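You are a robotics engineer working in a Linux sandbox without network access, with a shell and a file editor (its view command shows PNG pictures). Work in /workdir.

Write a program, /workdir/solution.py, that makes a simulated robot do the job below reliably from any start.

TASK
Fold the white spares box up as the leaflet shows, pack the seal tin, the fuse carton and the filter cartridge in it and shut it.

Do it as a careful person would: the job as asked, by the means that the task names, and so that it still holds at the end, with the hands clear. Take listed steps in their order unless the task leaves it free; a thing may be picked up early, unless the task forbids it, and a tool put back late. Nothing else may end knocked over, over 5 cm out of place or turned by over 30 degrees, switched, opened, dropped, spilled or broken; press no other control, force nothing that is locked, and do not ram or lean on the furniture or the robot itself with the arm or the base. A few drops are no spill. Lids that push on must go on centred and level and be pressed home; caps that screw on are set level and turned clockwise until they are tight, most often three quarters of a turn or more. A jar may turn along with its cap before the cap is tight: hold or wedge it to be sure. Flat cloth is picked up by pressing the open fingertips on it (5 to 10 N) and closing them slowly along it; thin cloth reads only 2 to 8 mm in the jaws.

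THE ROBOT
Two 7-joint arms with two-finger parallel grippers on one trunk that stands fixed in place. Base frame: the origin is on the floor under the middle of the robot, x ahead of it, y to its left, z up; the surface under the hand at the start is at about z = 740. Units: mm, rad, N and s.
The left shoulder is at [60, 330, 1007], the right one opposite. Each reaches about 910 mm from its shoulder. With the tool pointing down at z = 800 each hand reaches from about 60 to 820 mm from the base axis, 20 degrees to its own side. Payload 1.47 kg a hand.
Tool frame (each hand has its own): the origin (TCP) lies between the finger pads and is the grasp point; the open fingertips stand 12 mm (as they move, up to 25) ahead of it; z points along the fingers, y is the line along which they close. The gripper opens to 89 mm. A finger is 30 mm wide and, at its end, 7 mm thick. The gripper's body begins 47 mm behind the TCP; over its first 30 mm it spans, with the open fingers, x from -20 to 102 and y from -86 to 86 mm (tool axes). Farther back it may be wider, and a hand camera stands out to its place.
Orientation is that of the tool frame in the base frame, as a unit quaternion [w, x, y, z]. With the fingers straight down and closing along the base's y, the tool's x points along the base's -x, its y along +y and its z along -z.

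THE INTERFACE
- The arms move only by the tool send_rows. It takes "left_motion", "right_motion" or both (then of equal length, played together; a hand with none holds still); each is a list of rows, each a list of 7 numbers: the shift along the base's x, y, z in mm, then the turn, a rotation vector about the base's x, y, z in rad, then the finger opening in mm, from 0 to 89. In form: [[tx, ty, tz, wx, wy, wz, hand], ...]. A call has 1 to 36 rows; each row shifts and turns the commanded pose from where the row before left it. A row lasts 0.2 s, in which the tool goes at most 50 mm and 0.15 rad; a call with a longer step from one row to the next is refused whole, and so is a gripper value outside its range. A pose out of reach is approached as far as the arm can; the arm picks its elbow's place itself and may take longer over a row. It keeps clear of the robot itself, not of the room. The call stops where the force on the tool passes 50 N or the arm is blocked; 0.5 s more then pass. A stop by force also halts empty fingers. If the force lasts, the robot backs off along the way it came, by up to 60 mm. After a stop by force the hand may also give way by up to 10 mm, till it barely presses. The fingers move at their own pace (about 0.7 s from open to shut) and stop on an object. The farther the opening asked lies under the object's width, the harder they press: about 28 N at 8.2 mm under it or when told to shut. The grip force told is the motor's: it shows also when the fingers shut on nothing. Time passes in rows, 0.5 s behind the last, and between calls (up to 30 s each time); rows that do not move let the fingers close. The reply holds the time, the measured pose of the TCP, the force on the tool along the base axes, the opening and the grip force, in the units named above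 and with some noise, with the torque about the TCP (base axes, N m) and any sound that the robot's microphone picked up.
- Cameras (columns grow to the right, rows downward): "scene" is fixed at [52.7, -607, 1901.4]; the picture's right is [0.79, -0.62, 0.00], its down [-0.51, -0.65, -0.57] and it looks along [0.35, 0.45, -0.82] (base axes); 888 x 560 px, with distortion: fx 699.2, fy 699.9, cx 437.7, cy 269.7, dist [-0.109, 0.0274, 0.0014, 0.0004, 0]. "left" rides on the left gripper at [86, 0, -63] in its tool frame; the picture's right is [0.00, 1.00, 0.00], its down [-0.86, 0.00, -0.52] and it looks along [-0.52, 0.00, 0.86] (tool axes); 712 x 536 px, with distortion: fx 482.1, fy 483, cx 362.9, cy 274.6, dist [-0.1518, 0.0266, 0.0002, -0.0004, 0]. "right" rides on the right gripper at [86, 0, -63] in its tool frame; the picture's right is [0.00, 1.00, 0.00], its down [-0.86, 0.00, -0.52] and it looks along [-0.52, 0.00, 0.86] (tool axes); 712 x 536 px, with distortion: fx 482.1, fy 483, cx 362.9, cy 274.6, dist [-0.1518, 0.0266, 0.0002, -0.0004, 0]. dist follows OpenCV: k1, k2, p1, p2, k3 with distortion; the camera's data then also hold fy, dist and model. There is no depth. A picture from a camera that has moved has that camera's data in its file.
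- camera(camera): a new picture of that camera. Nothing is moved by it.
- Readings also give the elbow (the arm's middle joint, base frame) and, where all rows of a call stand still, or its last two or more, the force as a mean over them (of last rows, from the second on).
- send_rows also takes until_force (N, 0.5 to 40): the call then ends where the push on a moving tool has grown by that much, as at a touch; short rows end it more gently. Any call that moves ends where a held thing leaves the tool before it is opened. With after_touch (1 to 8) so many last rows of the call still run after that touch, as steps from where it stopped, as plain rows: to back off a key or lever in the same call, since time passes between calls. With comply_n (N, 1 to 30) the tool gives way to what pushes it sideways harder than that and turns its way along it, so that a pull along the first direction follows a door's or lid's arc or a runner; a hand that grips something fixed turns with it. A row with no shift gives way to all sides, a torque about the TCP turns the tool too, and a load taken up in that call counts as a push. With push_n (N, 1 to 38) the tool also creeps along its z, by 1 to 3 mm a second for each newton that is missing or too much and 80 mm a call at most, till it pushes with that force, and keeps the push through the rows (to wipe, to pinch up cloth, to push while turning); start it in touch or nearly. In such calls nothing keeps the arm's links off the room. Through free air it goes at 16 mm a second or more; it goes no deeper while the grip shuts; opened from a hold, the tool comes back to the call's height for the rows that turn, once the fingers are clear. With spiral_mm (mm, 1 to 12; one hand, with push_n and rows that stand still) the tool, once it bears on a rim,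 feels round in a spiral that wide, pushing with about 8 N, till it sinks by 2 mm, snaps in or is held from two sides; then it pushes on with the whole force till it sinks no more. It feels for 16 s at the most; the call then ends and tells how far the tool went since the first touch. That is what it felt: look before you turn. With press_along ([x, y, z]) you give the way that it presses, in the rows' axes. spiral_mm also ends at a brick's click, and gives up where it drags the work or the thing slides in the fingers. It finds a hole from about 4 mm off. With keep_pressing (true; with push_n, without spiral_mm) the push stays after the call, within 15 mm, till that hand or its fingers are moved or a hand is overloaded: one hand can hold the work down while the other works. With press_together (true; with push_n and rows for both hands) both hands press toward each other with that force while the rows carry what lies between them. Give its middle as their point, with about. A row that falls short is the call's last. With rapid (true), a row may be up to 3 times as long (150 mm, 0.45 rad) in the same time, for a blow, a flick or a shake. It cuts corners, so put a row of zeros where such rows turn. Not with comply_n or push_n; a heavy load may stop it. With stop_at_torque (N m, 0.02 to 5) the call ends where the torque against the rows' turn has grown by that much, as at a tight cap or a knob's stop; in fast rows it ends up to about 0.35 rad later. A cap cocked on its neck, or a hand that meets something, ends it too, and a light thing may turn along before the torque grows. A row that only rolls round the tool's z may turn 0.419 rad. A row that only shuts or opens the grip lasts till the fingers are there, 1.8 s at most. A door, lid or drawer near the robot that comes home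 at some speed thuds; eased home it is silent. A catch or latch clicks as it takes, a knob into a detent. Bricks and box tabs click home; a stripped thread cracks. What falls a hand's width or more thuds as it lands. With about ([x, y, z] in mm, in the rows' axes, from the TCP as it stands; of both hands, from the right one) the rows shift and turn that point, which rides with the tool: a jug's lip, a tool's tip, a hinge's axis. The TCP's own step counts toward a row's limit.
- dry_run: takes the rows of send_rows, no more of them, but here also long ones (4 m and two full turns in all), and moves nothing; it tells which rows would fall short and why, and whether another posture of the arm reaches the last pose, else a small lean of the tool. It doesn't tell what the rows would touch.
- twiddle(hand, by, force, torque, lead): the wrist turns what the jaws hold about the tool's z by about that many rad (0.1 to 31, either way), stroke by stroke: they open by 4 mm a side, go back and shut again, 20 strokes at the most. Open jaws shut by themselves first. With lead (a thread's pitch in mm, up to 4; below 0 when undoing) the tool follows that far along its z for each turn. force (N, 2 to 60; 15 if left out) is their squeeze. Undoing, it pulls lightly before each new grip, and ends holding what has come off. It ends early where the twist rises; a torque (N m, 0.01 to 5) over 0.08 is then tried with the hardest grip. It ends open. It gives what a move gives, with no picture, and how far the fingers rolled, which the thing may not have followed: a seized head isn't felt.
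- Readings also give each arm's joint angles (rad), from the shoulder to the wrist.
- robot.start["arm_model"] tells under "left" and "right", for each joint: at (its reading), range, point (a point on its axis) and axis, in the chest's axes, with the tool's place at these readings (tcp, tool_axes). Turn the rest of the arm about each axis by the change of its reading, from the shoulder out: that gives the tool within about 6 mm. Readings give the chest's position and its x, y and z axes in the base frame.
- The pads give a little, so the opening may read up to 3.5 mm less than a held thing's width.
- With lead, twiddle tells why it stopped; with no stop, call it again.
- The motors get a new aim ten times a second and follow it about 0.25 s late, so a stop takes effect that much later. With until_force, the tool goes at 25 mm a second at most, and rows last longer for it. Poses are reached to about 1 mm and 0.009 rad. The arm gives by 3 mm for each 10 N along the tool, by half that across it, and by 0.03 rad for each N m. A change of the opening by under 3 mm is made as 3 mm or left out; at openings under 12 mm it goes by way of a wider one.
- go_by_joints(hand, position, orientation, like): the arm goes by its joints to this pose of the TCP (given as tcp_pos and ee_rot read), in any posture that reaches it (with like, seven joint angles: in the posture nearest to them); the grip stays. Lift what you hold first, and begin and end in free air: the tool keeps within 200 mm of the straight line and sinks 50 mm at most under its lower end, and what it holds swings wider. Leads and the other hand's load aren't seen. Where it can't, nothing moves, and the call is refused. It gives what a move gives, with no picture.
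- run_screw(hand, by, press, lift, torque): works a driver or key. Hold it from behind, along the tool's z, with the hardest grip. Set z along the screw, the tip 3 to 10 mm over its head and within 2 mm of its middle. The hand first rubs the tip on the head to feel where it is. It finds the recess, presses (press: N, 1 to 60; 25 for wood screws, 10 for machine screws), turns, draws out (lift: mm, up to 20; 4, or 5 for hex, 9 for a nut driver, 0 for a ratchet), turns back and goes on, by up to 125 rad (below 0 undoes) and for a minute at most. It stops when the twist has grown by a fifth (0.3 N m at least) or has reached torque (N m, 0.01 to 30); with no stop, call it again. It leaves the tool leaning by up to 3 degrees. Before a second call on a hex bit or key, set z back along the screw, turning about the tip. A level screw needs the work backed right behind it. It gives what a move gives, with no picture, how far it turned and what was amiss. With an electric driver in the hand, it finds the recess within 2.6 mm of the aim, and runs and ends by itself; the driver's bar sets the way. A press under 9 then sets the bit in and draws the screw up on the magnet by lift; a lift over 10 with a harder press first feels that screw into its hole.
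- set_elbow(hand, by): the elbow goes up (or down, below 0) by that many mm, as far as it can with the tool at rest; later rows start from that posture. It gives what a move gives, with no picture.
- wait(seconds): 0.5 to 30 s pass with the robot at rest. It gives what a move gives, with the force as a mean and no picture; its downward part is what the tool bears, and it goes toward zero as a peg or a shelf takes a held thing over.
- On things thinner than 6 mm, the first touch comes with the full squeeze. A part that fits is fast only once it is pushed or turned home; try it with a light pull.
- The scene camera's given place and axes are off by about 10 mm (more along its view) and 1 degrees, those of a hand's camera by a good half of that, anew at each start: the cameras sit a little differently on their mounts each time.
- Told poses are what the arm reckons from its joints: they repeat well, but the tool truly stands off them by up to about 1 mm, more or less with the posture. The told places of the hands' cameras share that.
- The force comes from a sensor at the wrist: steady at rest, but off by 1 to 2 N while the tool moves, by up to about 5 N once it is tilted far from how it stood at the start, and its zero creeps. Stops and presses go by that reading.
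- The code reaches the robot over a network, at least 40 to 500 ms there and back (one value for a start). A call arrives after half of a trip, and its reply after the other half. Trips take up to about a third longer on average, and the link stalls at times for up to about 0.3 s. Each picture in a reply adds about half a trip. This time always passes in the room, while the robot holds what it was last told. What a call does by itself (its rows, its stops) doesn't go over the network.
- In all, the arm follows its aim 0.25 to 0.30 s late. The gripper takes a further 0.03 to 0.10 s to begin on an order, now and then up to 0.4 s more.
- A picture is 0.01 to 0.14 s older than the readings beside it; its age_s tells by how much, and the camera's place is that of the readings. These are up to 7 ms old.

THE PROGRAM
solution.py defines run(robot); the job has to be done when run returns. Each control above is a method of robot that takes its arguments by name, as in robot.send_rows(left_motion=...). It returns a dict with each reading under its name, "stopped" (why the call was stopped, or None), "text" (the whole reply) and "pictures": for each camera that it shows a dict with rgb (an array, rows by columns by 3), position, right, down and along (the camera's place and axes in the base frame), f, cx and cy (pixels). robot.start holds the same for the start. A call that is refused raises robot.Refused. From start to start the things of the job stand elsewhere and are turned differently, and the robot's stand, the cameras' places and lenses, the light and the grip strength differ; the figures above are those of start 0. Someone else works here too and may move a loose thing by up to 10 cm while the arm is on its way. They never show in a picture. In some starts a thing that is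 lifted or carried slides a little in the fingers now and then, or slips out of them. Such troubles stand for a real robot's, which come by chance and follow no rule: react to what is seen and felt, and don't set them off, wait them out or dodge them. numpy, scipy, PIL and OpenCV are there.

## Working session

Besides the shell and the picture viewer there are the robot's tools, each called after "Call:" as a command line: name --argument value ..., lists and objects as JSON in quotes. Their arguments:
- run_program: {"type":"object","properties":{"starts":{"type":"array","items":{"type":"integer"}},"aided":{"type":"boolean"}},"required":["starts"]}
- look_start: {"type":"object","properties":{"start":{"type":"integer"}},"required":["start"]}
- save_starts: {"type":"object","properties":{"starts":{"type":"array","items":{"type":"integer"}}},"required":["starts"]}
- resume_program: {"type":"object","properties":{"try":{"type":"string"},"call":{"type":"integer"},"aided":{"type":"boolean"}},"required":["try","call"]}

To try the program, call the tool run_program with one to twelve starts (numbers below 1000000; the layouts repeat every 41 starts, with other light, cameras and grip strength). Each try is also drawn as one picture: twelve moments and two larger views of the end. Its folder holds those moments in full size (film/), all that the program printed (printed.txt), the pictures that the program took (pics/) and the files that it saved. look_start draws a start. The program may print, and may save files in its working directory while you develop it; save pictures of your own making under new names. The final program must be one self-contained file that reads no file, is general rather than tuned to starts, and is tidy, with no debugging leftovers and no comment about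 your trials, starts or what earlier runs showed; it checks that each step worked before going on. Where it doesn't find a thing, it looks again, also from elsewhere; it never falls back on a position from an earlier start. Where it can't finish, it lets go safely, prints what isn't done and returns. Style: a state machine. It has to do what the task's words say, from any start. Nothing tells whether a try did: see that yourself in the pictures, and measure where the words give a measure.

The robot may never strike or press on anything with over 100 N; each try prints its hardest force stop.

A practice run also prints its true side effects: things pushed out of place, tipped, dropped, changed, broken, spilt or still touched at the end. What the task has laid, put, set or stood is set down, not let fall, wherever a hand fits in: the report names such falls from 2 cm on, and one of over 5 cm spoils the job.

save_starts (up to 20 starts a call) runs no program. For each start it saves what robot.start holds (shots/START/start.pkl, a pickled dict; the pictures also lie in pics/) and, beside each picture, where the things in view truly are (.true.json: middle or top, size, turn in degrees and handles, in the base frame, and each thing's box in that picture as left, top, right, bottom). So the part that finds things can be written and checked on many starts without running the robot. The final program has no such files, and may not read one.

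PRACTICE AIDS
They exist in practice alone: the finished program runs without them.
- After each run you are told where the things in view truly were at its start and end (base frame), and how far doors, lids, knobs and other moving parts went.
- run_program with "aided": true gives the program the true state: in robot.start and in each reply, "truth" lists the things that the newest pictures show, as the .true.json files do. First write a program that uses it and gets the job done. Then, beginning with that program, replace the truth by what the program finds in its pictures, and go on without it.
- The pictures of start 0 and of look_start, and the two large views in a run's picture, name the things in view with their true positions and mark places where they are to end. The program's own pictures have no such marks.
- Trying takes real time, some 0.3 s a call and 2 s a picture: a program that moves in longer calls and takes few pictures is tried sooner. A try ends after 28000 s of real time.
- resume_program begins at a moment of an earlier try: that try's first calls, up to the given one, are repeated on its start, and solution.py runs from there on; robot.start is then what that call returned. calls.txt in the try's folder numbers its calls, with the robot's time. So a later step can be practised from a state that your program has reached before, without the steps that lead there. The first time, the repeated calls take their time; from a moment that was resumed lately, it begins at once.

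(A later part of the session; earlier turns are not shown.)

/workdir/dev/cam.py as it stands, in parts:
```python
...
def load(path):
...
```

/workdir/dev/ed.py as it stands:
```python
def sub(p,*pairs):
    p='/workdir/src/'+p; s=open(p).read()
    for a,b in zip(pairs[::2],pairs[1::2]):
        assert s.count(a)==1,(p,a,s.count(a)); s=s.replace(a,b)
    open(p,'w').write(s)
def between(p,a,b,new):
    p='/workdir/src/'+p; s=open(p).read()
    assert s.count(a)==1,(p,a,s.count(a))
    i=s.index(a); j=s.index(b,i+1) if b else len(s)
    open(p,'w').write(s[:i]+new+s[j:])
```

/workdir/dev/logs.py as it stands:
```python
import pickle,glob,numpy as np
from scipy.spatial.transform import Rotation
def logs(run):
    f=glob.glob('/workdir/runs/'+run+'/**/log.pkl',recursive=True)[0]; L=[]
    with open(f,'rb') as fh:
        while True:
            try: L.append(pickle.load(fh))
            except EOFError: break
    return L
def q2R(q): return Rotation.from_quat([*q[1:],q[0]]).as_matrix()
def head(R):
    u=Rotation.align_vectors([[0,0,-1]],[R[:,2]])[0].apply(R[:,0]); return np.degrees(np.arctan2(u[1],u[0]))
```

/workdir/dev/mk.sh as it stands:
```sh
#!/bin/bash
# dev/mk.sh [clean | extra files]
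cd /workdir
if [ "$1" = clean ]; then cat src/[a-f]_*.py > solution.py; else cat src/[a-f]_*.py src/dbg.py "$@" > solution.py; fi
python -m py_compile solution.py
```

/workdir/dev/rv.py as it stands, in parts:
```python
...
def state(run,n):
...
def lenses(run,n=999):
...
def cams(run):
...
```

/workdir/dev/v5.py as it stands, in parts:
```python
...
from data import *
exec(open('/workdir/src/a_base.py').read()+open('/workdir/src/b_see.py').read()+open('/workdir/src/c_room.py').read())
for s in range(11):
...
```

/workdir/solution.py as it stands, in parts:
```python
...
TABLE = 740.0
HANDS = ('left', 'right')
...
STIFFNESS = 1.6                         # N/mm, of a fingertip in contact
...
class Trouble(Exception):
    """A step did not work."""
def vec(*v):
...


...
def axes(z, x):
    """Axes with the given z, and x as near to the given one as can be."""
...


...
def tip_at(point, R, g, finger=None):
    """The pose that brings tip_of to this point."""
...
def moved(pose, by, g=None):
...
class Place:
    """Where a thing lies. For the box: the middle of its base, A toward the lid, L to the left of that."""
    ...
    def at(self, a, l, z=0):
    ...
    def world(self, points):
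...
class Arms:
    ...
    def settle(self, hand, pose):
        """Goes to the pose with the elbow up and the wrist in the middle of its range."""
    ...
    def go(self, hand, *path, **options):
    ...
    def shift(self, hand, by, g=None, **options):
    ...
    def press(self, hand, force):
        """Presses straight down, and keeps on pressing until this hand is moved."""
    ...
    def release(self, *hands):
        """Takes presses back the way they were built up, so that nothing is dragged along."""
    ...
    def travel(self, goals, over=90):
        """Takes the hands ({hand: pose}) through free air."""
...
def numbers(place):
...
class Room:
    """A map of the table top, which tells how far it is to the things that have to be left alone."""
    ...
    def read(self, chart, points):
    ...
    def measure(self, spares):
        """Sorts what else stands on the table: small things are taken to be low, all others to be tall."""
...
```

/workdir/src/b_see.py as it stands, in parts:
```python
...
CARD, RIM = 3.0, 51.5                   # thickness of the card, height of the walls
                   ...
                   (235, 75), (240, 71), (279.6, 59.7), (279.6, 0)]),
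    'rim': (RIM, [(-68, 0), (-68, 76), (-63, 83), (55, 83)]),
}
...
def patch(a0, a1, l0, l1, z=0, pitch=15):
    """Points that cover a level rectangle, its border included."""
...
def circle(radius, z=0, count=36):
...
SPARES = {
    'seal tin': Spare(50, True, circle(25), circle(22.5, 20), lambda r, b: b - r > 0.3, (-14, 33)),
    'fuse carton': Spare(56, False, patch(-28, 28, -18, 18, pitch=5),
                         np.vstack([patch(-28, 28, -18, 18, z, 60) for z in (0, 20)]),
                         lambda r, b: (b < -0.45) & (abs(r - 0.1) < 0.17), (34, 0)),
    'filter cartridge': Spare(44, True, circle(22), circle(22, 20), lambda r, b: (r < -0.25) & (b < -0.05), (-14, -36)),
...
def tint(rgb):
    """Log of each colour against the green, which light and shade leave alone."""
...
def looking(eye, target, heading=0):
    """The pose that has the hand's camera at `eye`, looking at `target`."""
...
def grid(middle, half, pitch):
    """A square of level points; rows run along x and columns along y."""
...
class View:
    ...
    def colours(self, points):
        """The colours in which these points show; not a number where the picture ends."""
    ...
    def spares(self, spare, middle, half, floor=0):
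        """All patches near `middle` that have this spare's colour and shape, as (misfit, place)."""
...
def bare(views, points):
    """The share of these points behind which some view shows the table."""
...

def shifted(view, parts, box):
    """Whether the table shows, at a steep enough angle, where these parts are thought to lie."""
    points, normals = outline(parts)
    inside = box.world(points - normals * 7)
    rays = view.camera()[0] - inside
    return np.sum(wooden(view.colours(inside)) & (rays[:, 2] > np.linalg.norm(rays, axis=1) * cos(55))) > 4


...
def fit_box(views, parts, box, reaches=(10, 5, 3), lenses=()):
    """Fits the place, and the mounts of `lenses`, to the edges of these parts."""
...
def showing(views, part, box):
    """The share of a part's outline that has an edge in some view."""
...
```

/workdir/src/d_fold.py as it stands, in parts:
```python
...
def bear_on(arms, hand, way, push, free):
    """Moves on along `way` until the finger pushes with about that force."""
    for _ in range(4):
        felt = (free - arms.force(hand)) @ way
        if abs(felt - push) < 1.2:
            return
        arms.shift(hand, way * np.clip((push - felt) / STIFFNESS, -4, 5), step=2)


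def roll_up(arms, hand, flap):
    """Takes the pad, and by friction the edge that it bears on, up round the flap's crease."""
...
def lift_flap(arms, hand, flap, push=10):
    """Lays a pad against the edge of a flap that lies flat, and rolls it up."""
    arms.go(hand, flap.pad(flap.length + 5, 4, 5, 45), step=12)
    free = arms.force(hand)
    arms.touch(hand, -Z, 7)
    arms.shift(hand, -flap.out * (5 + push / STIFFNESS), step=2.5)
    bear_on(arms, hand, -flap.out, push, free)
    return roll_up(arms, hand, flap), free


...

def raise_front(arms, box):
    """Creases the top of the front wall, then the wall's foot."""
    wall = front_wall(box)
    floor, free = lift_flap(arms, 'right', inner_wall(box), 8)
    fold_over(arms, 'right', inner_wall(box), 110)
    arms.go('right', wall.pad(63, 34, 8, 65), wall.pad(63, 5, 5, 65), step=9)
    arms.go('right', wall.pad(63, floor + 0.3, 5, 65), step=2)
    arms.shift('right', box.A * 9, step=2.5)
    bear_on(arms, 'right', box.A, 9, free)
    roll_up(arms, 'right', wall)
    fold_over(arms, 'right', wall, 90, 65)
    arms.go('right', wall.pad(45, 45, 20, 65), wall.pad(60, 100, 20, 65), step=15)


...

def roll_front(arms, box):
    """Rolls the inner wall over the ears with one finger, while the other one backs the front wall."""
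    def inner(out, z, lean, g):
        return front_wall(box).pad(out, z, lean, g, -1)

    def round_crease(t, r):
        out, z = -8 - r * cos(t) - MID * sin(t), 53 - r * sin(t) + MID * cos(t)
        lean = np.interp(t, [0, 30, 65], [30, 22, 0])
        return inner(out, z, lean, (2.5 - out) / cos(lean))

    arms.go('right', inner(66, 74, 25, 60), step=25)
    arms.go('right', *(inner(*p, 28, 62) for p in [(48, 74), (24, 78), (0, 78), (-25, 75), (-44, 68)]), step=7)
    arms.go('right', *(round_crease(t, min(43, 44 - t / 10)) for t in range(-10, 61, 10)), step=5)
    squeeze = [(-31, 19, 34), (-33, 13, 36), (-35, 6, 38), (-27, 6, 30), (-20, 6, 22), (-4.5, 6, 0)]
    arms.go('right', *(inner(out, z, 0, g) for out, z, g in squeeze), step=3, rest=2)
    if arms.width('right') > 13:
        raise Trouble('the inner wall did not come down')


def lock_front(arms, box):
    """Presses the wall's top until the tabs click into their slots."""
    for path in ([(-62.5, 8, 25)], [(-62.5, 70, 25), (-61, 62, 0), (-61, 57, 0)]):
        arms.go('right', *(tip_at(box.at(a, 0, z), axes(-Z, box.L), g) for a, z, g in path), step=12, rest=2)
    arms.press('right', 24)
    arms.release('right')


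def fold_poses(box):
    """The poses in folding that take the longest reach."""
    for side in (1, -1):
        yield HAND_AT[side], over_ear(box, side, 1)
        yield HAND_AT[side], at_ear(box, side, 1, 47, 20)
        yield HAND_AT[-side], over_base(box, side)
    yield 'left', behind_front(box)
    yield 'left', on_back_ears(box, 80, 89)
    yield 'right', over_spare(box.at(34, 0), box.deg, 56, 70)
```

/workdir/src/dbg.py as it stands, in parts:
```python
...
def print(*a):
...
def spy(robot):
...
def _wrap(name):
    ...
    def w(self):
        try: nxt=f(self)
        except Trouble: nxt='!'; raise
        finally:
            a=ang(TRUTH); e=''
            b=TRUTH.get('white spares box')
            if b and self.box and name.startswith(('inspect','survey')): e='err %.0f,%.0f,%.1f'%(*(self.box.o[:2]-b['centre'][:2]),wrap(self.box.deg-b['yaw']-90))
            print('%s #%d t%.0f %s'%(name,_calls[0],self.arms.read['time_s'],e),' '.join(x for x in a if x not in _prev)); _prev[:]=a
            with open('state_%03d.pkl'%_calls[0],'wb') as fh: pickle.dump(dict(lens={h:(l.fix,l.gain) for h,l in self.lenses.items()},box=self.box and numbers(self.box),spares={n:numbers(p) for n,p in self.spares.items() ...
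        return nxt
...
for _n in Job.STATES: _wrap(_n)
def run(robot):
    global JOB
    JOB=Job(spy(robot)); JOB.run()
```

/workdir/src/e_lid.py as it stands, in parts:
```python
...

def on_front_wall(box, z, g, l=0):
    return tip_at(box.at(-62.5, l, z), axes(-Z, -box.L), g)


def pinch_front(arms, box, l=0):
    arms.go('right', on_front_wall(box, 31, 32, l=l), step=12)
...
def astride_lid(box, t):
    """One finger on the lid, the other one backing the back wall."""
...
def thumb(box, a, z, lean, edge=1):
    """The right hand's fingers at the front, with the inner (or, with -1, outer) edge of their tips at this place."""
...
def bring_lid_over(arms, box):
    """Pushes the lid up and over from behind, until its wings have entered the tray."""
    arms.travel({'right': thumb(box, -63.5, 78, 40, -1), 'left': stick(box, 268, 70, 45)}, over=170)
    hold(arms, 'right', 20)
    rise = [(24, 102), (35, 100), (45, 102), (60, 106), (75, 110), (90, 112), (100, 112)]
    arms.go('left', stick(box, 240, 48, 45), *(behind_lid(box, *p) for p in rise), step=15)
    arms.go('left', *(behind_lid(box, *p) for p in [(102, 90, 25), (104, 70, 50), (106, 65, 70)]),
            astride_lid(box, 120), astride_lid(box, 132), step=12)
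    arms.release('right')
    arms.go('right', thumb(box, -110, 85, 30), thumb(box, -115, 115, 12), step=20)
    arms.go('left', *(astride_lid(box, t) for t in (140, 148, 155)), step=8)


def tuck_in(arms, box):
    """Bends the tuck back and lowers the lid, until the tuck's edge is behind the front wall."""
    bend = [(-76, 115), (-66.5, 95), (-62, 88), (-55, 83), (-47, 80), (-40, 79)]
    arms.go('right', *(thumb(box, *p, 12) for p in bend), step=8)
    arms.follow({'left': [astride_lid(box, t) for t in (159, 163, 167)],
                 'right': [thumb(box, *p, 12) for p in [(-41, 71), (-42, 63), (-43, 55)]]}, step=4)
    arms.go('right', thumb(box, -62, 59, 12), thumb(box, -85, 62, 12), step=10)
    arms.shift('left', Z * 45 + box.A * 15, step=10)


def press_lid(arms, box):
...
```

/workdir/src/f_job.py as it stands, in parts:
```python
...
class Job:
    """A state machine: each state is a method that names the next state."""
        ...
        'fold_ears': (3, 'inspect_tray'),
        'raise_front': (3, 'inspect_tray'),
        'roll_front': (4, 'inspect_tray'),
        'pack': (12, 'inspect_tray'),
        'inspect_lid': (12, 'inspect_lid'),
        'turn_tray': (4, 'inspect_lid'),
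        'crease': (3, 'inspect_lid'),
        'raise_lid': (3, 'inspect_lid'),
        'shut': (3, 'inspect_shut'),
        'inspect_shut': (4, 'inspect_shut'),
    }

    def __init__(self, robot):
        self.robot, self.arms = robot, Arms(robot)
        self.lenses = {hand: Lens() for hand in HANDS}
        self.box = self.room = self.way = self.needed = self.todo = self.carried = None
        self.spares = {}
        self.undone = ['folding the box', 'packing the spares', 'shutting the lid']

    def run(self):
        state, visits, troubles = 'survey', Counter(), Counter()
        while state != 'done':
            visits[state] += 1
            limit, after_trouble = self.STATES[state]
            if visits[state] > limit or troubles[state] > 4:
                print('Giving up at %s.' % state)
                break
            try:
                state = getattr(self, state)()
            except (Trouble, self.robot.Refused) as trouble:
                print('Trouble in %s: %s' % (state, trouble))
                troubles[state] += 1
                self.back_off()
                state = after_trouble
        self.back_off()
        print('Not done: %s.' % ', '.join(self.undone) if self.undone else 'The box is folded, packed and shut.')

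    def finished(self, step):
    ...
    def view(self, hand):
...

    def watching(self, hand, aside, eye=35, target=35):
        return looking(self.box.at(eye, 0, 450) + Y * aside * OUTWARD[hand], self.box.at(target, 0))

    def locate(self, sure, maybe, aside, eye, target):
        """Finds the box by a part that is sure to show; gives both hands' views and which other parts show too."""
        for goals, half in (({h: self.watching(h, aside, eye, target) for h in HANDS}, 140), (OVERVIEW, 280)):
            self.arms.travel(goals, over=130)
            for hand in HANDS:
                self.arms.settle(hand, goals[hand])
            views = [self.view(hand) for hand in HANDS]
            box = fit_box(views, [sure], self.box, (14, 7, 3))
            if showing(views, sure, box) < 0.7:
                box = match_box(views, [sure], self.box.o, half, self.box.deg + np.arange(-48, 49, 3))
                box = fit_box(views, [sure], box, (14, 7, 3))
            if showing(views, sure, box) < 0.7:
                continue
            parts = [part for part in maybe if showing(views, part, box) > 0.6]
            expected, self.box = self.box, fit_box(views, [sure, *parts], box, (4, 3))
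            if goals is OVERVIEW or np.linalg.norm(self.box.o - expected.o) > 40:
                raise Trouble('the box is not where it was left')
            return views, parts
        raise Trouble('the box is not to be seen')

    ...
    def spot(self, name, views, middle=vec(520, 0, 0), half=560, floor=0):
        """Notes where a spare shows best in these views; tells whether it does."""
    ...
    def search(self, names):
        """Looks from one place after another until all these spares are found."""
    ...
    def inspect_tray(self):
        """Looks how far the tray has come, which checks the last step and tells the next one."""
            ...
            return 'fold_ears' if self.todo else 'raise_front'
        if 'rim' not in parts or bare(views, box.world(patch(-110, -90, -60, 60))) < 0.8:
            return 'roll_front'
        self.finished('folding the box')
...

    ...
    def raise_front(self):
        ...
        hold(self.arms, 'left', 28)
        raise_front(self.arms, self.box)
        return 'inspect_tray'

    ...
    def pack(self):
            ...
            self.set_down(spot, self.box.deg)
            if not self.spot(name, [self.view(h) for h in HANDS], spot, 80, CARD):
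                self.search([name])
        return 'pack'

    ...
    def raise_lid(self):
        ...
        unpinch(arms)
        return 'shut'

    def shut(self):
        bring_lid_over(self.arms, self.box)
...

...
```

View /workdir/tmp/a.png

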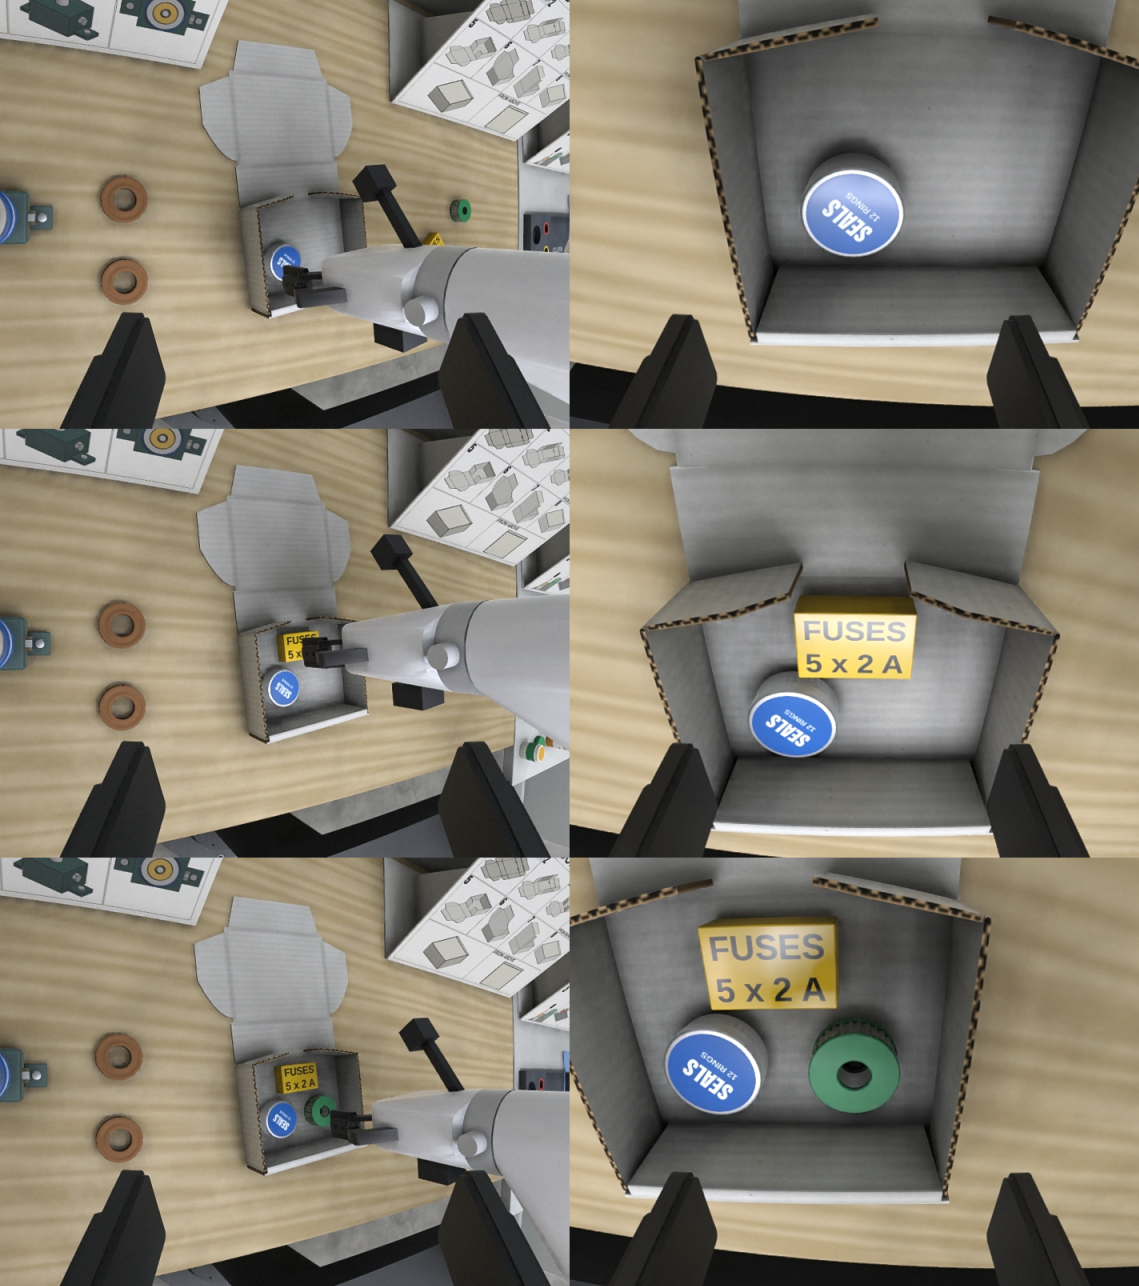

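```bash
cd /workdir && cat > tmp/t.py <<'E'
import sys; sys.path.insert(0,'/workdir/dev')
from logs import *
for run in ('049_start0','049_start8'):
  t=0
  for n,name,kw,r in logs(run):
    if 'time_s' not in r: continue
    rows=len(kw.get('left_motion',kw.get('right_motion',[])))
    dt=r['time_s']-t; t=r['time_s']
    if name=='send_rows' and dt>rows*0.2+2.6: print(run,n,r['stack'][-2:],rows,round(dt,1),[k for k in kw if 'motion' not in k],{k:v for k,v in r.items() if k not in('truth','stack','box','time_s','stopped') and not k.startswith(('left_','right_','chest','left joints','right joints','stops so'))})
for n,name,kw,r in logs('049_start0'):
    if n in(149,150,171,172): print(n,r['left_joint angles'],np.round(kw['left_motion'],2).tolist())
E
python tmp/t.py | cut -c1-420
```

```text
049_start0 14 ['raise_sides', 'travel'] 19 7.3 [] {}
049_start0 150 ['roll_front', 'hold_sides'] 5 11.8 [] {}
049_start0 169 ['roll_front', 'travel'] 18 6.3 [] {}
049_start0 224 ['search', 'travel'] 17 6.2 [] {}
049_start8 14 ['take', 'travel'] 14 6.2 [] {}
049_start8 240 ['roll_front', 'hold_sides'] 5 11.5 [] {}
149 [0.417, 0.457, -0.117, 1.873, 0.175, 1.061, 0.309] [[-0.31, 0.22, -9.56, -0.0, 0.0, -0.0, 89.0], [-0.31, 0.22, -9.56, -0.0, 0.0, -0.0, 89.0]]
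150 [0.412, 0.468, -0.115, 1.864, 0.18, 1.059, 0.3] [[0.09, 0.01, -1.32, 0.0, 0.0, 0.0, 88.0], [0.09, 0.01, -1.32, 0.0, 0.0, -0.0, 87.0], [0.09, 0.01, -1.32, 0.0, -0.0, 0.0, 86.0], [0.75, 0.08, 0.06, -0.0, -0.0, 0.0, 78.0], [0.75, 0.08, 0.06, 0.0, 0.0, 0.0, 70.0]]
171 [0.386, 0.452, -0.082, 1.878, 0.155, 1.056, 0.311] [[-0.15, -0.11, -10.66, 0.0, -0.0, -0.0, 89.0], [-0.15, -0.11, -10.66, 0.0, -0.0, -0.0, 89.0]]
172 [0.384, 0.463, -0.082, 1.876, 0.157, 1.047, 0.311] [[0.09, 0.01, -1.32, 0.0, 0.0, 0.0, 88.0], [0.09, 0.01, -1.32, 0.0, 0.0, -0.0, 87.0], [0.09, 0.01, -1.32, 0.0, 0.0, 0.0, 86.0], [0.75, 0.08, 0.06, 0.0, 0.0, -0.0, 78.0], [0.75, 0.08, 0.06, 0.0, 0.0, 0.0, 70.0]]
```

```bash
cd /workdir && cp -r src old/src_049 && cat > tmp/e.py <<'E'
exec(open('/workdir/dev/ed.py').read())
sub('b_see.py',"'rim': (RIM, [(-68, 0), (-68, 76), (-63, 83), (55, 83)]),","'rim': (RIM, [(-68.5, 0), (-68.5, 76), (-63, 79.5), (55, 79.5)]),",
'''def shifted(view''','''def present(views, spare, place):
    """Whether some view shows this spare's colour where its top is thought to be."""
    tints = (tint(view.colours(place.world(np.vstack([circle(8, 20), circle(15, 20)])))).T for view in views)
    return any(np.mean(spare.colour(red, blue)) > 0.15 for red, _, blue in tints)


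def shifted(view''')
sub('d_fold.py','''        arms.shift(hand, way * np.clip((push - felt) / STIFFNESS, -4, 5), step=2)
''','''        arms.shift(hand, way * np.clip((push - felt) / STIFFNESS, -4, 5), step=2)
    if (free - arms.force(hand)) @ way < push / 2:
        raise Trouble('the finger found no edge to bear on')
''','''    arms.shift(hand, -flap.out * (5 + push / STIFFNESS), step=2.5)
''','''    down = moved(arms.aim[hand], -Z * 1.2 - flap.out)
    arms.go(hand, down, moved(down, -flap.out * (4 + push / STIFFNESS)), step=2.5)
''','def raise_front(arms','def crease_front(arms','def roll_front(arms','def roll_inner_wall(arms')
between('d_fold.py','def lock_front','def fold_poses','''def on_front_wall(box, z, g, l=0, camera=-1):
    return tip_at(box.at(-62.5, l, z), axes(-Z, box.L * camera), g)


def press_tabs(arms, box):
    """Presses the front wall's top, harder if need be, until the tabs click into their slots."""
    for path in ([(8, 25)], [(70, 25), (62, 0), (57, 0)]):
        arms.go('right', *(on_front_wall(box, z, g, camera=1) for z, g in path), step=12, rest=2)
    for force in (26, 37):
        if 'click' not in arms.heard:
            arms.press('right', force)
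            arms.release('right')


''')
sub('e_lid.py','''def on_front_wall(box, z, g, l=0):
    return tip_at(box.at(-62.5, l, z), axes(-Z, -box.L), g)


''','',
'''    arms.go('left', *(astride_lid(box, t) for t in (140, 148, 155)), step=8)


def tuck_in(arms, box):
    """Bends the tuck back and lowers the lid, until the tuck's edge is behind the front wall."""
''','''

def tuck_in(arms, box):
    """Bends the tuck back and lowers the lid, until the tuck's edge is behind the front wall."""
    arms.go('left', *(astride_lid(box, t) for t in (140, 148, 155)), step=8)
''')
sub('f_job.py',"        raise_front(self.arms, self.box)","        crease_front(self.arms, self.box)",
'''        roll_front(arms, box)
        lock_front(arms, box)
''','''        roll_inner_wall(arms, box)
        press_tabs(arms, box)
''',
'''        if 'rim' not in parts or bare(views, box.world(patch(-110, -90, -60, 60))) < 0.8:
''','''        rolled = 'rim' in parts and bare(views, box.world(patch(-110, -90, -60, 60))) > 0.8
        if not rolled or 'click' not in self.arms.heard:
''',
'''            if not self.spot(name, [self.view(h) for h in HANDS], spot, 80, CARD):
                self.search([name])
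''','''            views = [self.view(h) for h in HANDS]
            if not self.spot(name, views, spot, 80, CARD) and not present(views, SPARES[name], self.spares[name]):
                self.search([name])
''',
'''        'shut': (3, 'inspect_shut'),
        'inspect_shut': (4, 'inspect_shut'),
''','''        'close_lid': (3, 'inspect_shut'),
        'tuck_lid': (4, 'inspect_shut'),
        'inspect_shut': (8, 'inspect_shut'),
''',"        return 'shut'\n","        return 'close_lid'\n")
between('f_job.py','    def shut(self):','def run(robot)','''    def close_lid(self):
        bring_lid_over(self.arms, self.box)
        return 'tuck_lid'

    def tuck_lid(self):
        arms, box = self.arms, self.box
        if self.todo == ['tuck']:
            arms.travel({'left': astride_lid(box, 132), 'right': thumb(box, -115, 115, 12)}, over=190)
        tuck_in(arms, box)
        press_lid(arms, box)
        return 'inspect_shut'

    def inspect_shut(self):
        """A shut lid hides the spares, and lets the front wall's top be seen from behind at a low angle."""
        target = self.box.at(-30, 0, RIM)
        goals = {'left': looking(self.box.at(230, 0, 280), target), 'right': looking(self.box.at(-40, 0, 400), target)}
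        views = self.look(goals, over=200)
        box = fit_box(views[1:], ['rim'], self.box, (14, 7, 3))
        if showing(views[1:], 'rim', box) > 0.7:
            self.box = box
        print('front', showing(views[:1], 'front top', self.box), showing(views[1:], 'front top', self.box), showing(views[1:], 'rim', box))
        if showing(views[:1], 'front top', self.box) > 0.5:
            self.finished('shutting the lid')
            return 'done'
        self.todo = ['tuck']
        return 'tuck_lid'


''')
sub('b_see.py',"}\nFLAT","    'front top': (RIM + 1.5, [(-68.5, 0), (-68.5, 60)]),\n}\nFLAT")
sub('f_job.py','''            self.arms.travel(goals, over=130)
            for hand in HANDS:
                self.arms.settle(hand, goals[hand])
            views = [self.view(hand) for hand in HANDS]
            box = fit_box(views, [sure]''','''            views = self.look(goals)
            box = fit_box(views, [sure]''','''    def watching(self''','''    def look(self, goals, over=130):
        """Takes both hands to these poses, with the arms well set, and gives their views."""
        self.arms.travel(goals, over)
        for hand in HANDS:
            self.arms.settle(hand, goals[hand])
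        return [self.view(hand) for hand in HANDS]

    def watching(self''')
sub('dbg.py',"undone=self.undone),fh)","undone=self.undone,heard=self.arms.heard),fh)\n            if name=='survey' and self.room:\n                with open('room.pkl','wb') as fh: pickle.dump((np.packbits(self.room.open),self.room.edge,{n:numbers(p) for n,p in self.spares.items()}),fh)")
sub('f_job.py',"    def run(self):\n        state, visits, troubles = 'survey', Counter(), Counter()","    def run(self, state='survey'):\n        visits, troubles = Counter(), Counter()")
E
python tmp/e.py && cat > dev/res.py <<'E'
# dev/res.py RUN CALL STATE [python lines run on job] : builds a solution.py that resumes RUN after CALL in STATE
import sys,base64,zlib,os,subprocess
exec(open('/workdir/dev/rv.py').read())
run,n,st=sys.argv[1],int(sys.argv[2]),sys.argv[3]
S=state(run,n); f='/workdir/runs/%s/room.pkl'%run
if os.path.exists(f): R=pickle.load(open(f,'rb'))
else:
    s0=state(run,13); r=Room(views(run,*[c[0] for c in cams(run) if c[0]<=13]),Place(*s0['box'])); R=(np.packbits(r.open),r.edge,s0['spares'])
def plain(x):
    if isinstance(x,dict): return {k:plain(v) for k,v in x.items()}
    if isinstance(x,(list,tuple)): return [plain(v) for v in x]
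    if isinstance(x,np.ndarray): return x.tolist()
    if isinstance(x,np.generic): return x.item()
    return x
blob=base64.b64encode(zlib.compress(bytes(R[0]))).decode()
open('/workdir/tmp/resume.py','w').write('''
import base64,zlib
def run(robot):
    global JOB
    job=JOB=Job(spy(robot)); S=%r; R=%r
    for h,(fix,gain) in S['lens'].items(): job.lenses[h].fix,job.lenses[h].gain=vec(*fix),vec(*gain)
    job.box=Place(*S['box']); job.spares={n:Place(*p) for n,p in S['spares'].items()}; job.undone=S['undone']
    job.arms.heard=S.get('heard','click' if 'folding the box' not in job.undone else '')
    r=job.room=Room.__new__(Room); r.level=grid(vec(560,0,TABLE),720,4); r.edge=R[0]
    r.open=np.unpackbits(np.frombuffer(zlib.decompress(base64.b64decode(%r)),np.uint8))[:361*361].reshape(361,361)>0
    r.measure({n:Place(*p) for n,p in R[1].items()})
    with open('room.pkl','wb') as fh: pickle.dump((np.packbits(r.open),r.edge,R[1]),fh)
    %s
    job.run(%r)
'''%(plain(S),plain(R[1:]),blob,'; '.join(sys.argv[4:]) or 'pass',st))
subprocess.run(['/workdir/dev/mk.sh','tmp/resume.py'])
E
python dev/res.py 049_start8 311 inspect_lid; sed -n 305,313p runs/049_start8/calls.txt | cut -c1-150
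```

```text
305 580.8 s send_rows
306 581.0 s camera
307 582.7 s send_rows
308 584.5 s send_rows
309 591.2 s send_rows
310 592.5 s send_rows
311 593.7 s send_rows
312 596.7 s send_rows
313 597.7 s go_by_joints
```

```bash
cd /workdir && dev/mk.sh
```

```text
(no output)
```

Call:
run_program --starts '[0,1,2,4]' --aided true

```text
start 0: the program ran to its end; ended at 501 s after 245 calls; force stops 0; side effects: none; picture: runs/050_start0/film.png
truly, at the start (base frame, mm): white spares box middle [449.0, 150.0, 741.0], turned -84.0 degrees; seal tin middle [550.0, -46.0, 750.0], turned 47.0 degrees; white spares box inside top [450.0, 151.0, 743.0], turned -84.0 degrees; fuse carton middle [438.0, -118.0, 750.0], turned -50.0 degrees; filter cartridge middle [510.0, -211.0, 750.0], turned -146.0 degrees; white spares box front wall middle [357.0, 141.0, 741.0], turned to -0.0 degrees (shut 90.0, open 0.0); white spares box left side middle [438.0, 257.0, 741.0], turned to -0.0 degrees (shut 90.0, open 0.0); white spares box back wall middle [540.0, 160.0, 741.0], turned to -0.0 degrees (shut 90.0, open 0.0); white spares box wall top middle [328.0, 138.0, 741.0], turned to -0.0 degrees (shut 90.0, open 0.0); white spares box right side middle [460.0, 44.0, 741.0], turned to -0.0 degrees (shut 90.0, open 0.0); white spares box left front ear middle [346.0, 247.0, 741.0], turned to -0.0 degrees (shut 90.0, open 0.0); white spares box inner wall middle [300.0, 135.0, 741.0], turned to -0.0 degrees (shut 90.0, open 0.0); white spares box right front ear middle [368.0, 35.0, 741.0], turned to -0.0 degrees (shut 90.0, open 0.0); white spares box left back ear middle [529.0, 266.0, 741.0], turned to 0.0 degrees (shut 90.0, open 0.0); white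 spares box right back ear middle [551.0, 53.0, 741.0], turned to 0.0 degrees (shut 90.0, open 0.0); white spares box lid middle [627.0, 169.0, 741.0], turned to -0.0 degrees (shut 90.0, open 0.0)
truly, at the end (base frame, mm): white spares box middle [447.0, 91.0, 749.0], turned -110.0 degrees; seal tin middle [572.0, -57.0, 750.0], turned 43.0 degrees; white spares box inside top [448.0, 90.0, 750.0], turned -110.0 degrees; fuse carton middle [438.0, -118.0, 750.0], turned -50.0 degrees; filter cartridge middle [510.0, -211.0, 750.0], turned -146.0 degrees; knurled piston nut middle [492.0, 513.0, 872.0], turned -90.0 degrees; follower plate middle [492.0, 513.0, 858.0], turned 90.0 degrees; new seal middle [492.0, 513.0, 847.0], turned 90.0 degrees; guide ring middle [492.0, 513.0, 834.0], turned 90.0 degrees; new seal middle [492.0, 513.0, 820.0], turned 90.0 degrees; worn seal middle [422.0, 388.0, 745.0], turned 90.0 degrees; grease tub middle [232.0, -520.0, 764.0], turned -90.0 degrees; worn seal middle [512.0, 388.0, 745.0], turned 90.0 degrees; care caddy middle [412.0, -645.0, 750.0], turned -90.0 degrees; white spares box left front ear middle [404.0, 174.0, 775.0], turned to 79.1 degrees (shut 90.0, open 0.0); white spares box inner wall middle [374.0, 123.0, 809.0], turned to 66.1 degrees (shut 90.0, open 0.0)
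truly, parts that move: white spares box front wall turns from 90 (shut) to 0 (open) degrees: -0 at the start, -0.1 to 90.1 on the way, 51.1 at the end; white spares box left side turns from 90 (shut) to 0 (open) degrees: -0 at the start, -0 to 146.9 on the way, 74.4 at the end; white spares box back wall turns from 90 (shut) to 0 (open) degrees: -0 at the start, -0 to 13.7 on the way, 4.1 at the end; white spares box wall top turns from 90 (shut) to 0 (open) degrees: -0 at the start, -0 to 71.1 on the way, 27.9 at the end; white spares box right side turns from 90 (shut) to 0 (open) degrees: -0 at the start, -0 to 144.3 on the way, 72.1 at the end; white spares box left front ear turns from 90 (shut) to 0 (open) degrees: -0 at the start, -27.3 to 154 on the way, 79.1 at the end; white spares box inner wall turns from 90 (shut) to 0 (open) degrees: -0 at the start, -0 to 112.4 on the way, 66.1 at the end; white spares box right front ear turns from 90 (shut) to 0 (open) degrees: -0 at the start, -20.1 to 156 on the way, 79.5 at the end
Not done: folding the box, packing the spares, shutting the lid.

start 1: the program ran to its end; ended at 536 s after 276 calls; force stops 2, the hardest at 71 N; side effects: none; picture: runs/050_start1/film.png
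truly, at the start (base frame, mm): white spares box middle [456.0, 159.0, 741.0], turned -104.0 degrees; seal tin middle [355.0, -111.0, 750.0], turned -165.0 degrees; white spares box inside top [457.0, 158.0, 743.0], turned -104.0 degrees; fuse carton middle [629.0, -131.0, 750.0], turned 78.0 degrees; filter cartridge middle [553.0, -98.0, 750.0], turned -35.0 degrees; white spares box front wall middle [366.0, 181.0, 741.0], turned to -0.0 degrees (shut 90.0, open 0.0); white spares box wall top middle [338.0, 188.0, 741.0], turned to -0.0 degrees (shut 90.0, open 0.0); white spares box left front ear middle [392.0, 285.0, 741.0], turned to -0.0 degrees (shut 90.0, open 0.0); white spares box left side middle [482.0, 262.0, 741.0], turned to -0.0 degrees (shut 90.0, open 0.0); white spares box inner wall middle [310.0, 195.0, 741.0], turned to -0.0 degrees (shut 90.0, open 0.0); white spares box right front ear middle [340.0, 77.0, 741.0], turned to -0.0 degrees (shut 90.0, open 0.0); white spares box back wall middle [545.0, 136.0, 741.0], turned to -0.0 degrees (shut 90.0, open 0.0); white spares box right side middle [429.0, 55.0, 741.0], turned to -0.0 degrees (shut 90.0, open 0.0); white spares box left back ear middle [571.0, 240.0, 741.0], turned to 0.0 degrees (shut 90.0, open 0.0); white spares box right back ear middle [518.0, 32.0, 741.0], turned to 0.0 degrees (shut 90.0, open 0.0); white spares box right lid wing middle [609.0, 21.0, 741.0], turned to 0.0 degrees (shut 90.0, open 0.0)
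truly, at the end (base frame, mm): white spares box middle [483.0, 139.0, 742.0], turned -95.0 degrees; seal tin middle [475.0, 173.0, 753.0], turned -169.0 degrees; white spares box inside top [484.0, 138.0, 743.0], turned -95.0 degrees; fuse carton middle [629.0, -131.0, 750.0], turned 78.0 degrees; filter cartridge middle [553.0, -98.0, 750.0], turned -35.0 degrees; knurled piston nut middle [542.0, 563.0, 872.0], turned -90.0 degrees; follower plate middle [542.0, 563.0, 858.0], turned 90.0 degrees; new seal middle [542.0, 563.0, 847.0], turned 90.0 degrees; guide ring middle [542.0, 563.0, 834.0], turned 90.0 degrees; grease tub middle [282.0, -470.0, 764.0], turned -90.0 degrees; new seal middle [542.0, 563.0, 820.0], turned 90.0 degrees; worn seal middle [472.0, 438.0, 745.0], turned 90.0 degrees; care caddy middle [462.0, -595.0, 750.0], turned -90.0 degrees; oil bottle middle [282.0, -618.0, 785.0], turned -90.0 degrees; worn seal middle [562.0, 438.0, 745.0], turned 90.0 degrees; white spares box left side middle [490.0, 219.0, 767.0], turned to 91.5 degrees (shut 90.0, open 0.0)
truly, parts that move: white spares box front wall turns from 90 (shut) to 0 (open) degrees: -0 at the start, -0.1 to 90.5 on the way, 89.4 at the end; white spares box wall top turns from 90 (shut) to 0 (open) degrees: -0 at the start, -0 to 94.5 on the way, 88.1 at the end; white spares box left front ear turns from 90 (shut) to 0 (open) degrees: -0 at the start, -22.5 to 155.4 on the way, 89.6 at the end; white spares box left side turns from 90 (shut) to 0 (open) degrees: -0 at the start, -0 to 145.2 on the way, 91.5 at the end; white spares box inner wall turns from 90 (shut) to 0 (open) degrees: -0 at the start, -0 to 110.4 on the way, 91.1 at the end; white spares box right front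 ear turns from 90 (shut) to 0 (open) degrees: -0 at the start, -21.3 to 154.7 on the way, 89.6 at the end; white spares box back wall turns from 90 (shut) to 0 (open) degrees: -0 at the start, -0 to 1.5 on the way, -0 at the end; white spares box right side turns from 90 (shut) to 0 (open) degrees: -0 at the start, -0.1 to 144.7 on the way, 89.7 at the end
Not done: packing the spares, shutting the lid.

start 2: the program ran to its end; ended at 439 s after 245 calls; force stops 4, the hardest at 64 N; side effects: none; picture: runs/050_start2/film.png
truly, at the start (base frame, mm): white spares box middle [550.0, 147.0, 741.0], turned -99.0 degrees; seal tin middle [473.0, -130.0, 750.0], turned -126.0 degrees; white spares box inside top [551.0, 147.0, 743.0], turned -99.0 degrees; fuse carton middle [432.0, -51.0, 750.0], turned -22.0 degrees; filter cartridge middle [560.0, -172.0, 750.0], turned -38.0 degrees; white spares box front wall middle [459.0, 161.0, 741.0], turned to -0.0 degrees (shut 90.0, open 0.0); white spares box wall top middle [430.0, 165.0, 741.0], turned to -0.0 degrees (shut 90.0, open 0.0); white spares box inner wall middle [402.0, 170.0, 741.0], turned to -0.0 degrees (shut 90.0, open 0.0); white spares box right front ear middle [442.0, 55.0, 741.0], turned to -0.0 degrees (shut 90.0, open 0.0); white spares box left front ear middle [475.0, 267.0, 741.0], turned to -0.0 degrees (shut 90.0, open 0.0); white spares box right side middle [534.0, 41.0, 741.0], turned to -0.0 degrees (shut 90.0, open 0.0); white spares box left side middle [566.0, 253.0, 741.0], turned to -0.0 degrees (shut 90.0, open 0.0); white spares box back wall middle [641.0, 133.0, 741.0], turned to -0.0 degrees (shut 90.0, open 0.0); white spares box right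 back ear middle [624.0, 27.0, 741.0], turned to 0.0 degrees (shut 90.0, open 0.0); white spares box left back ear middle [657.0, 239.0, 741.0], turned to 0.0 degrees (shut 90.0, open 0.0); worn seal middle [422.0, 388.0, 745.0], turned 90.0 degrees
truly, at the end (base frame, mm): white spares box middle [397.0, 106.0, 742.0], turned -115.0 degrees; seal tin middle [473.0, -130.0, 750.0], turned -126.0 degrees; white spares box inside top [399.0, 105.0, 743.0], turned -115.0 degrees; fuse carton middle [432.0, -51.0, 750.0], turned -22.0 degrees; filter cartridge middle [560.0, -172.0, 750.0], turned -38.0 degrees; knurled piston nut middle [492.0, 513.0, 872.0], turned -90.0 degrees; follower plate middle [492.0, 513.0, 858.0], turned 90.0 degrees; new seal middle [492.0, 513.0, 847.0], turned 90.0 degrees; guide ring middle [492.0, 513.0, 834.0], turned 90.0 degrees; new seal middle [492.0, 513.0, 820.0], turned 90.0 degrees; worn seal middle [422.0, 388.0, 745.0], turned 90.0 degrees; grease tub middle [232.0, -520.0, 764.0], turned -90.0 degrees; worn seal middle [512.0, 388.0, 745.0], turned 90.0 degrees; care caddy middle [412.0, -645.0, 750.0], turned -90.0 degrees; white spares box left front ear middle [360.0, 186.0, 771.0], turned to 80.8 degrees (shut 90.0, open 0.0); white spares box left side middle [433.0, 183.0, 767.0], turned to 81.4 degrees (shut 90.0, open 0.0)
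truly, parts that move: white spares box front wall turns from 90 (shut) to 0 (open) degrees: -0 at the start, -0.1 to 90.5 on the way, 51.7 at the end; white spares box wall top turns from 90 (shut) to 0 (open) degrees: -0 at the start, -0 to 85.9 on the way, 44.5 at the end; white spares box inner wall turns from 90 (shut) to 0 (open) degrees: -0 at the start, -0 to 118.4 on the way, 64.8 at the end; white spares box right front ear turns from 90 (shut) to 0 (open) degrees: -0 at the start, -22.9 to 155.3 on the way, 81.3 at the end; white spares box left front ear turns from 90 (shut) to 0 (open) degrees: -0 at the start, -24.6 to 154.1 on the way, 80.8 at the end; white spares box right side turns from 90 (shut) to 0 (open) degrees: -0 at the start, -0.1 to 145.3 on the way, 81.2 at the end; white spares box left side turns from 90 (shut) to 0 (open) degrees: -0 at the start, -0 to 146.1 on the way, 81.4 at the end; white spares box back wall turns from 90 (shut) to 0 (open) degrees: -0 at the start, -0.5 to 9.1 on the way, -0.2 at the end
Not done: folding the box, packing the spares, shutting the lid.

start 4: the program ran to its end; ended at 307 s after 185 calls; force stops 4, the hardest at 57 N; side effects: none; picture: runs/050_start4/film.png
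truly, at the start (base frame, mm): white spares box middle [507.0, 108.0, 741.0], turned -108.0 degrees; seal tin middle [595.0, -245.0, 750.0], turned -118.0 degrees; white spares box inside top [508.0, 108.0, 743.0], turned -108.0 degrees; fuse carton middle [344.0, -96.0, 750.0], turned 85.0 degrees; filter cartridge middle [460.0, -141.0, 750.0], turned -129.0 degrees; white spares box right front ear middle [385.0, 35.0, 741.0], turned to -0.0 degrees (shut 90.0, open 0.0); white spares box wall top middle [391.0, 146.0, 741.0], turned to -0.0 degrees (shut 90.0, open 0.0); white spares box front wall middle [419.0, 137.0, 741.0], turned to -0.0 degrees (shut 90.0, open 0.0); white spares box inner wall middle [364.0, 155.0, 741.0], turned to -0.0 degrees (shut 90.0, open 0.0); white spares box right side middle [473.0, 6.0, 741.0], turned to -0.0 degrees (shut 90.0, open 0.0); white spares box left front ear middle [452.0, 239.0, 741.0], turned to -0.0 degrees (shut 90.0, open 0.0); white spares box right back ear middle [561.0, -22.0, 741.0], turned to 0.0 degrees (shut 90.0, open 0.0); white spares box left side middle [540.0, 210.0, 741.0], turned to -0.0 degrees (shut 90.0, open 0.0); white spares box back wall middle [594.0, 80.0, 741.0], turned to -0.0 degrees (shut 90.0, open 0.0); white spares box right lid wing middle [650.0, -39.0, 741.0], turned to 0.0 degrees (shut 90.0, open 0.0); box leaflet middle [821.0, -294.0, 873.0], turned -90.0 degrees
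truly, at the end (base frame, mm): white spares box middle [439.0, 132.0, 742.0], turned -106.0 degrees; seal tin middle [595.0, -245.0, 750.0], turned -118.0 degrees; white spares box inside top [440.0, 131.0, 743.0], turned -106.0 degrees; fuse carton middle [344.0, -96.0, 750.0], turned 85.0 degrees; filter cartridge middle [460.0, -141.0, 750.0], turned -129.0 degrees; knurled piston nut middle [542.0, 463.0, 872.0], turned -90.0 degrees; follower plate middle [542.0, 463.0, 858.0], turned 90.0 degrees; new seal middle [542.0, 463.0, 847.0], turned 90.0 degrees; guide ring middle [542.0, 463.0, 834.0], turned 90.0 degrees; new seal middle [542.0, 463.0, 820.0], turned 90.0 degrees; worn seal middle [472.0, 338.0, 745.0], turned 90.0 degrees; grease tub middle [282.0, -570.0, 764.0], turned -90.0 degrees; white spares box left front ear middle [388.0, 207.0, 773.0], turned to 77.5 degrees (shut 90.0, open 0.0); white spares box left side middle [463.0, 215.0, 767.0], turned to 77.4 degrees (shut 90.0, open 0.0); worn seal middle [562.0, 338.0, 745.0], turned 90.0 degrees; scrap tray middle [542.0, 603.0, 754.0], turned -90.0 degrees
truly, parts that move: white spares box right front ear turns from 90 (shut) to 0 (open) degrees: -0 at the start, -19.9 to 156.4 on the way, 79 at the end; white spares box wall top turns from 90 (shut) to 0 (open) degrees: -0 at the start, -0.3 to -0 on the way, -0.2 at the end; white spares box front wall turns from 90 (shut) to 0 (open) degrees: -0 at the start, -0.2 to 0.4 on the way, 0.4 at the end; white spares box inner wall turns from 90 (shut) to 0 (open) degrees: -0 at the start, -0.2 to -0 on the way, -0.2 at the end; white spares box right side turns from 90 (shut) to 0 (open) degrees: -0 at the start, -0 to 144.3 on the way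, 76.3 at the end; white spares box left front ear turns from 90 (shut) to 0 (open) degrees: -0 at the start, -25.5 to 153.1 on the way, 77.5 at the end; white spares box right back ear turns from 90 (shut) to 0 (open) degrees: 0 at the start, -19.9 to 155.9 on the way, 82 at the end; white spares box left side turns from 90 (shut) to 0 (open) degrees: -0 at the start, -0 to 146.4 on the way, 77.4 at the end
Not done: folding the box, packing the spares, shutting the lid.
```

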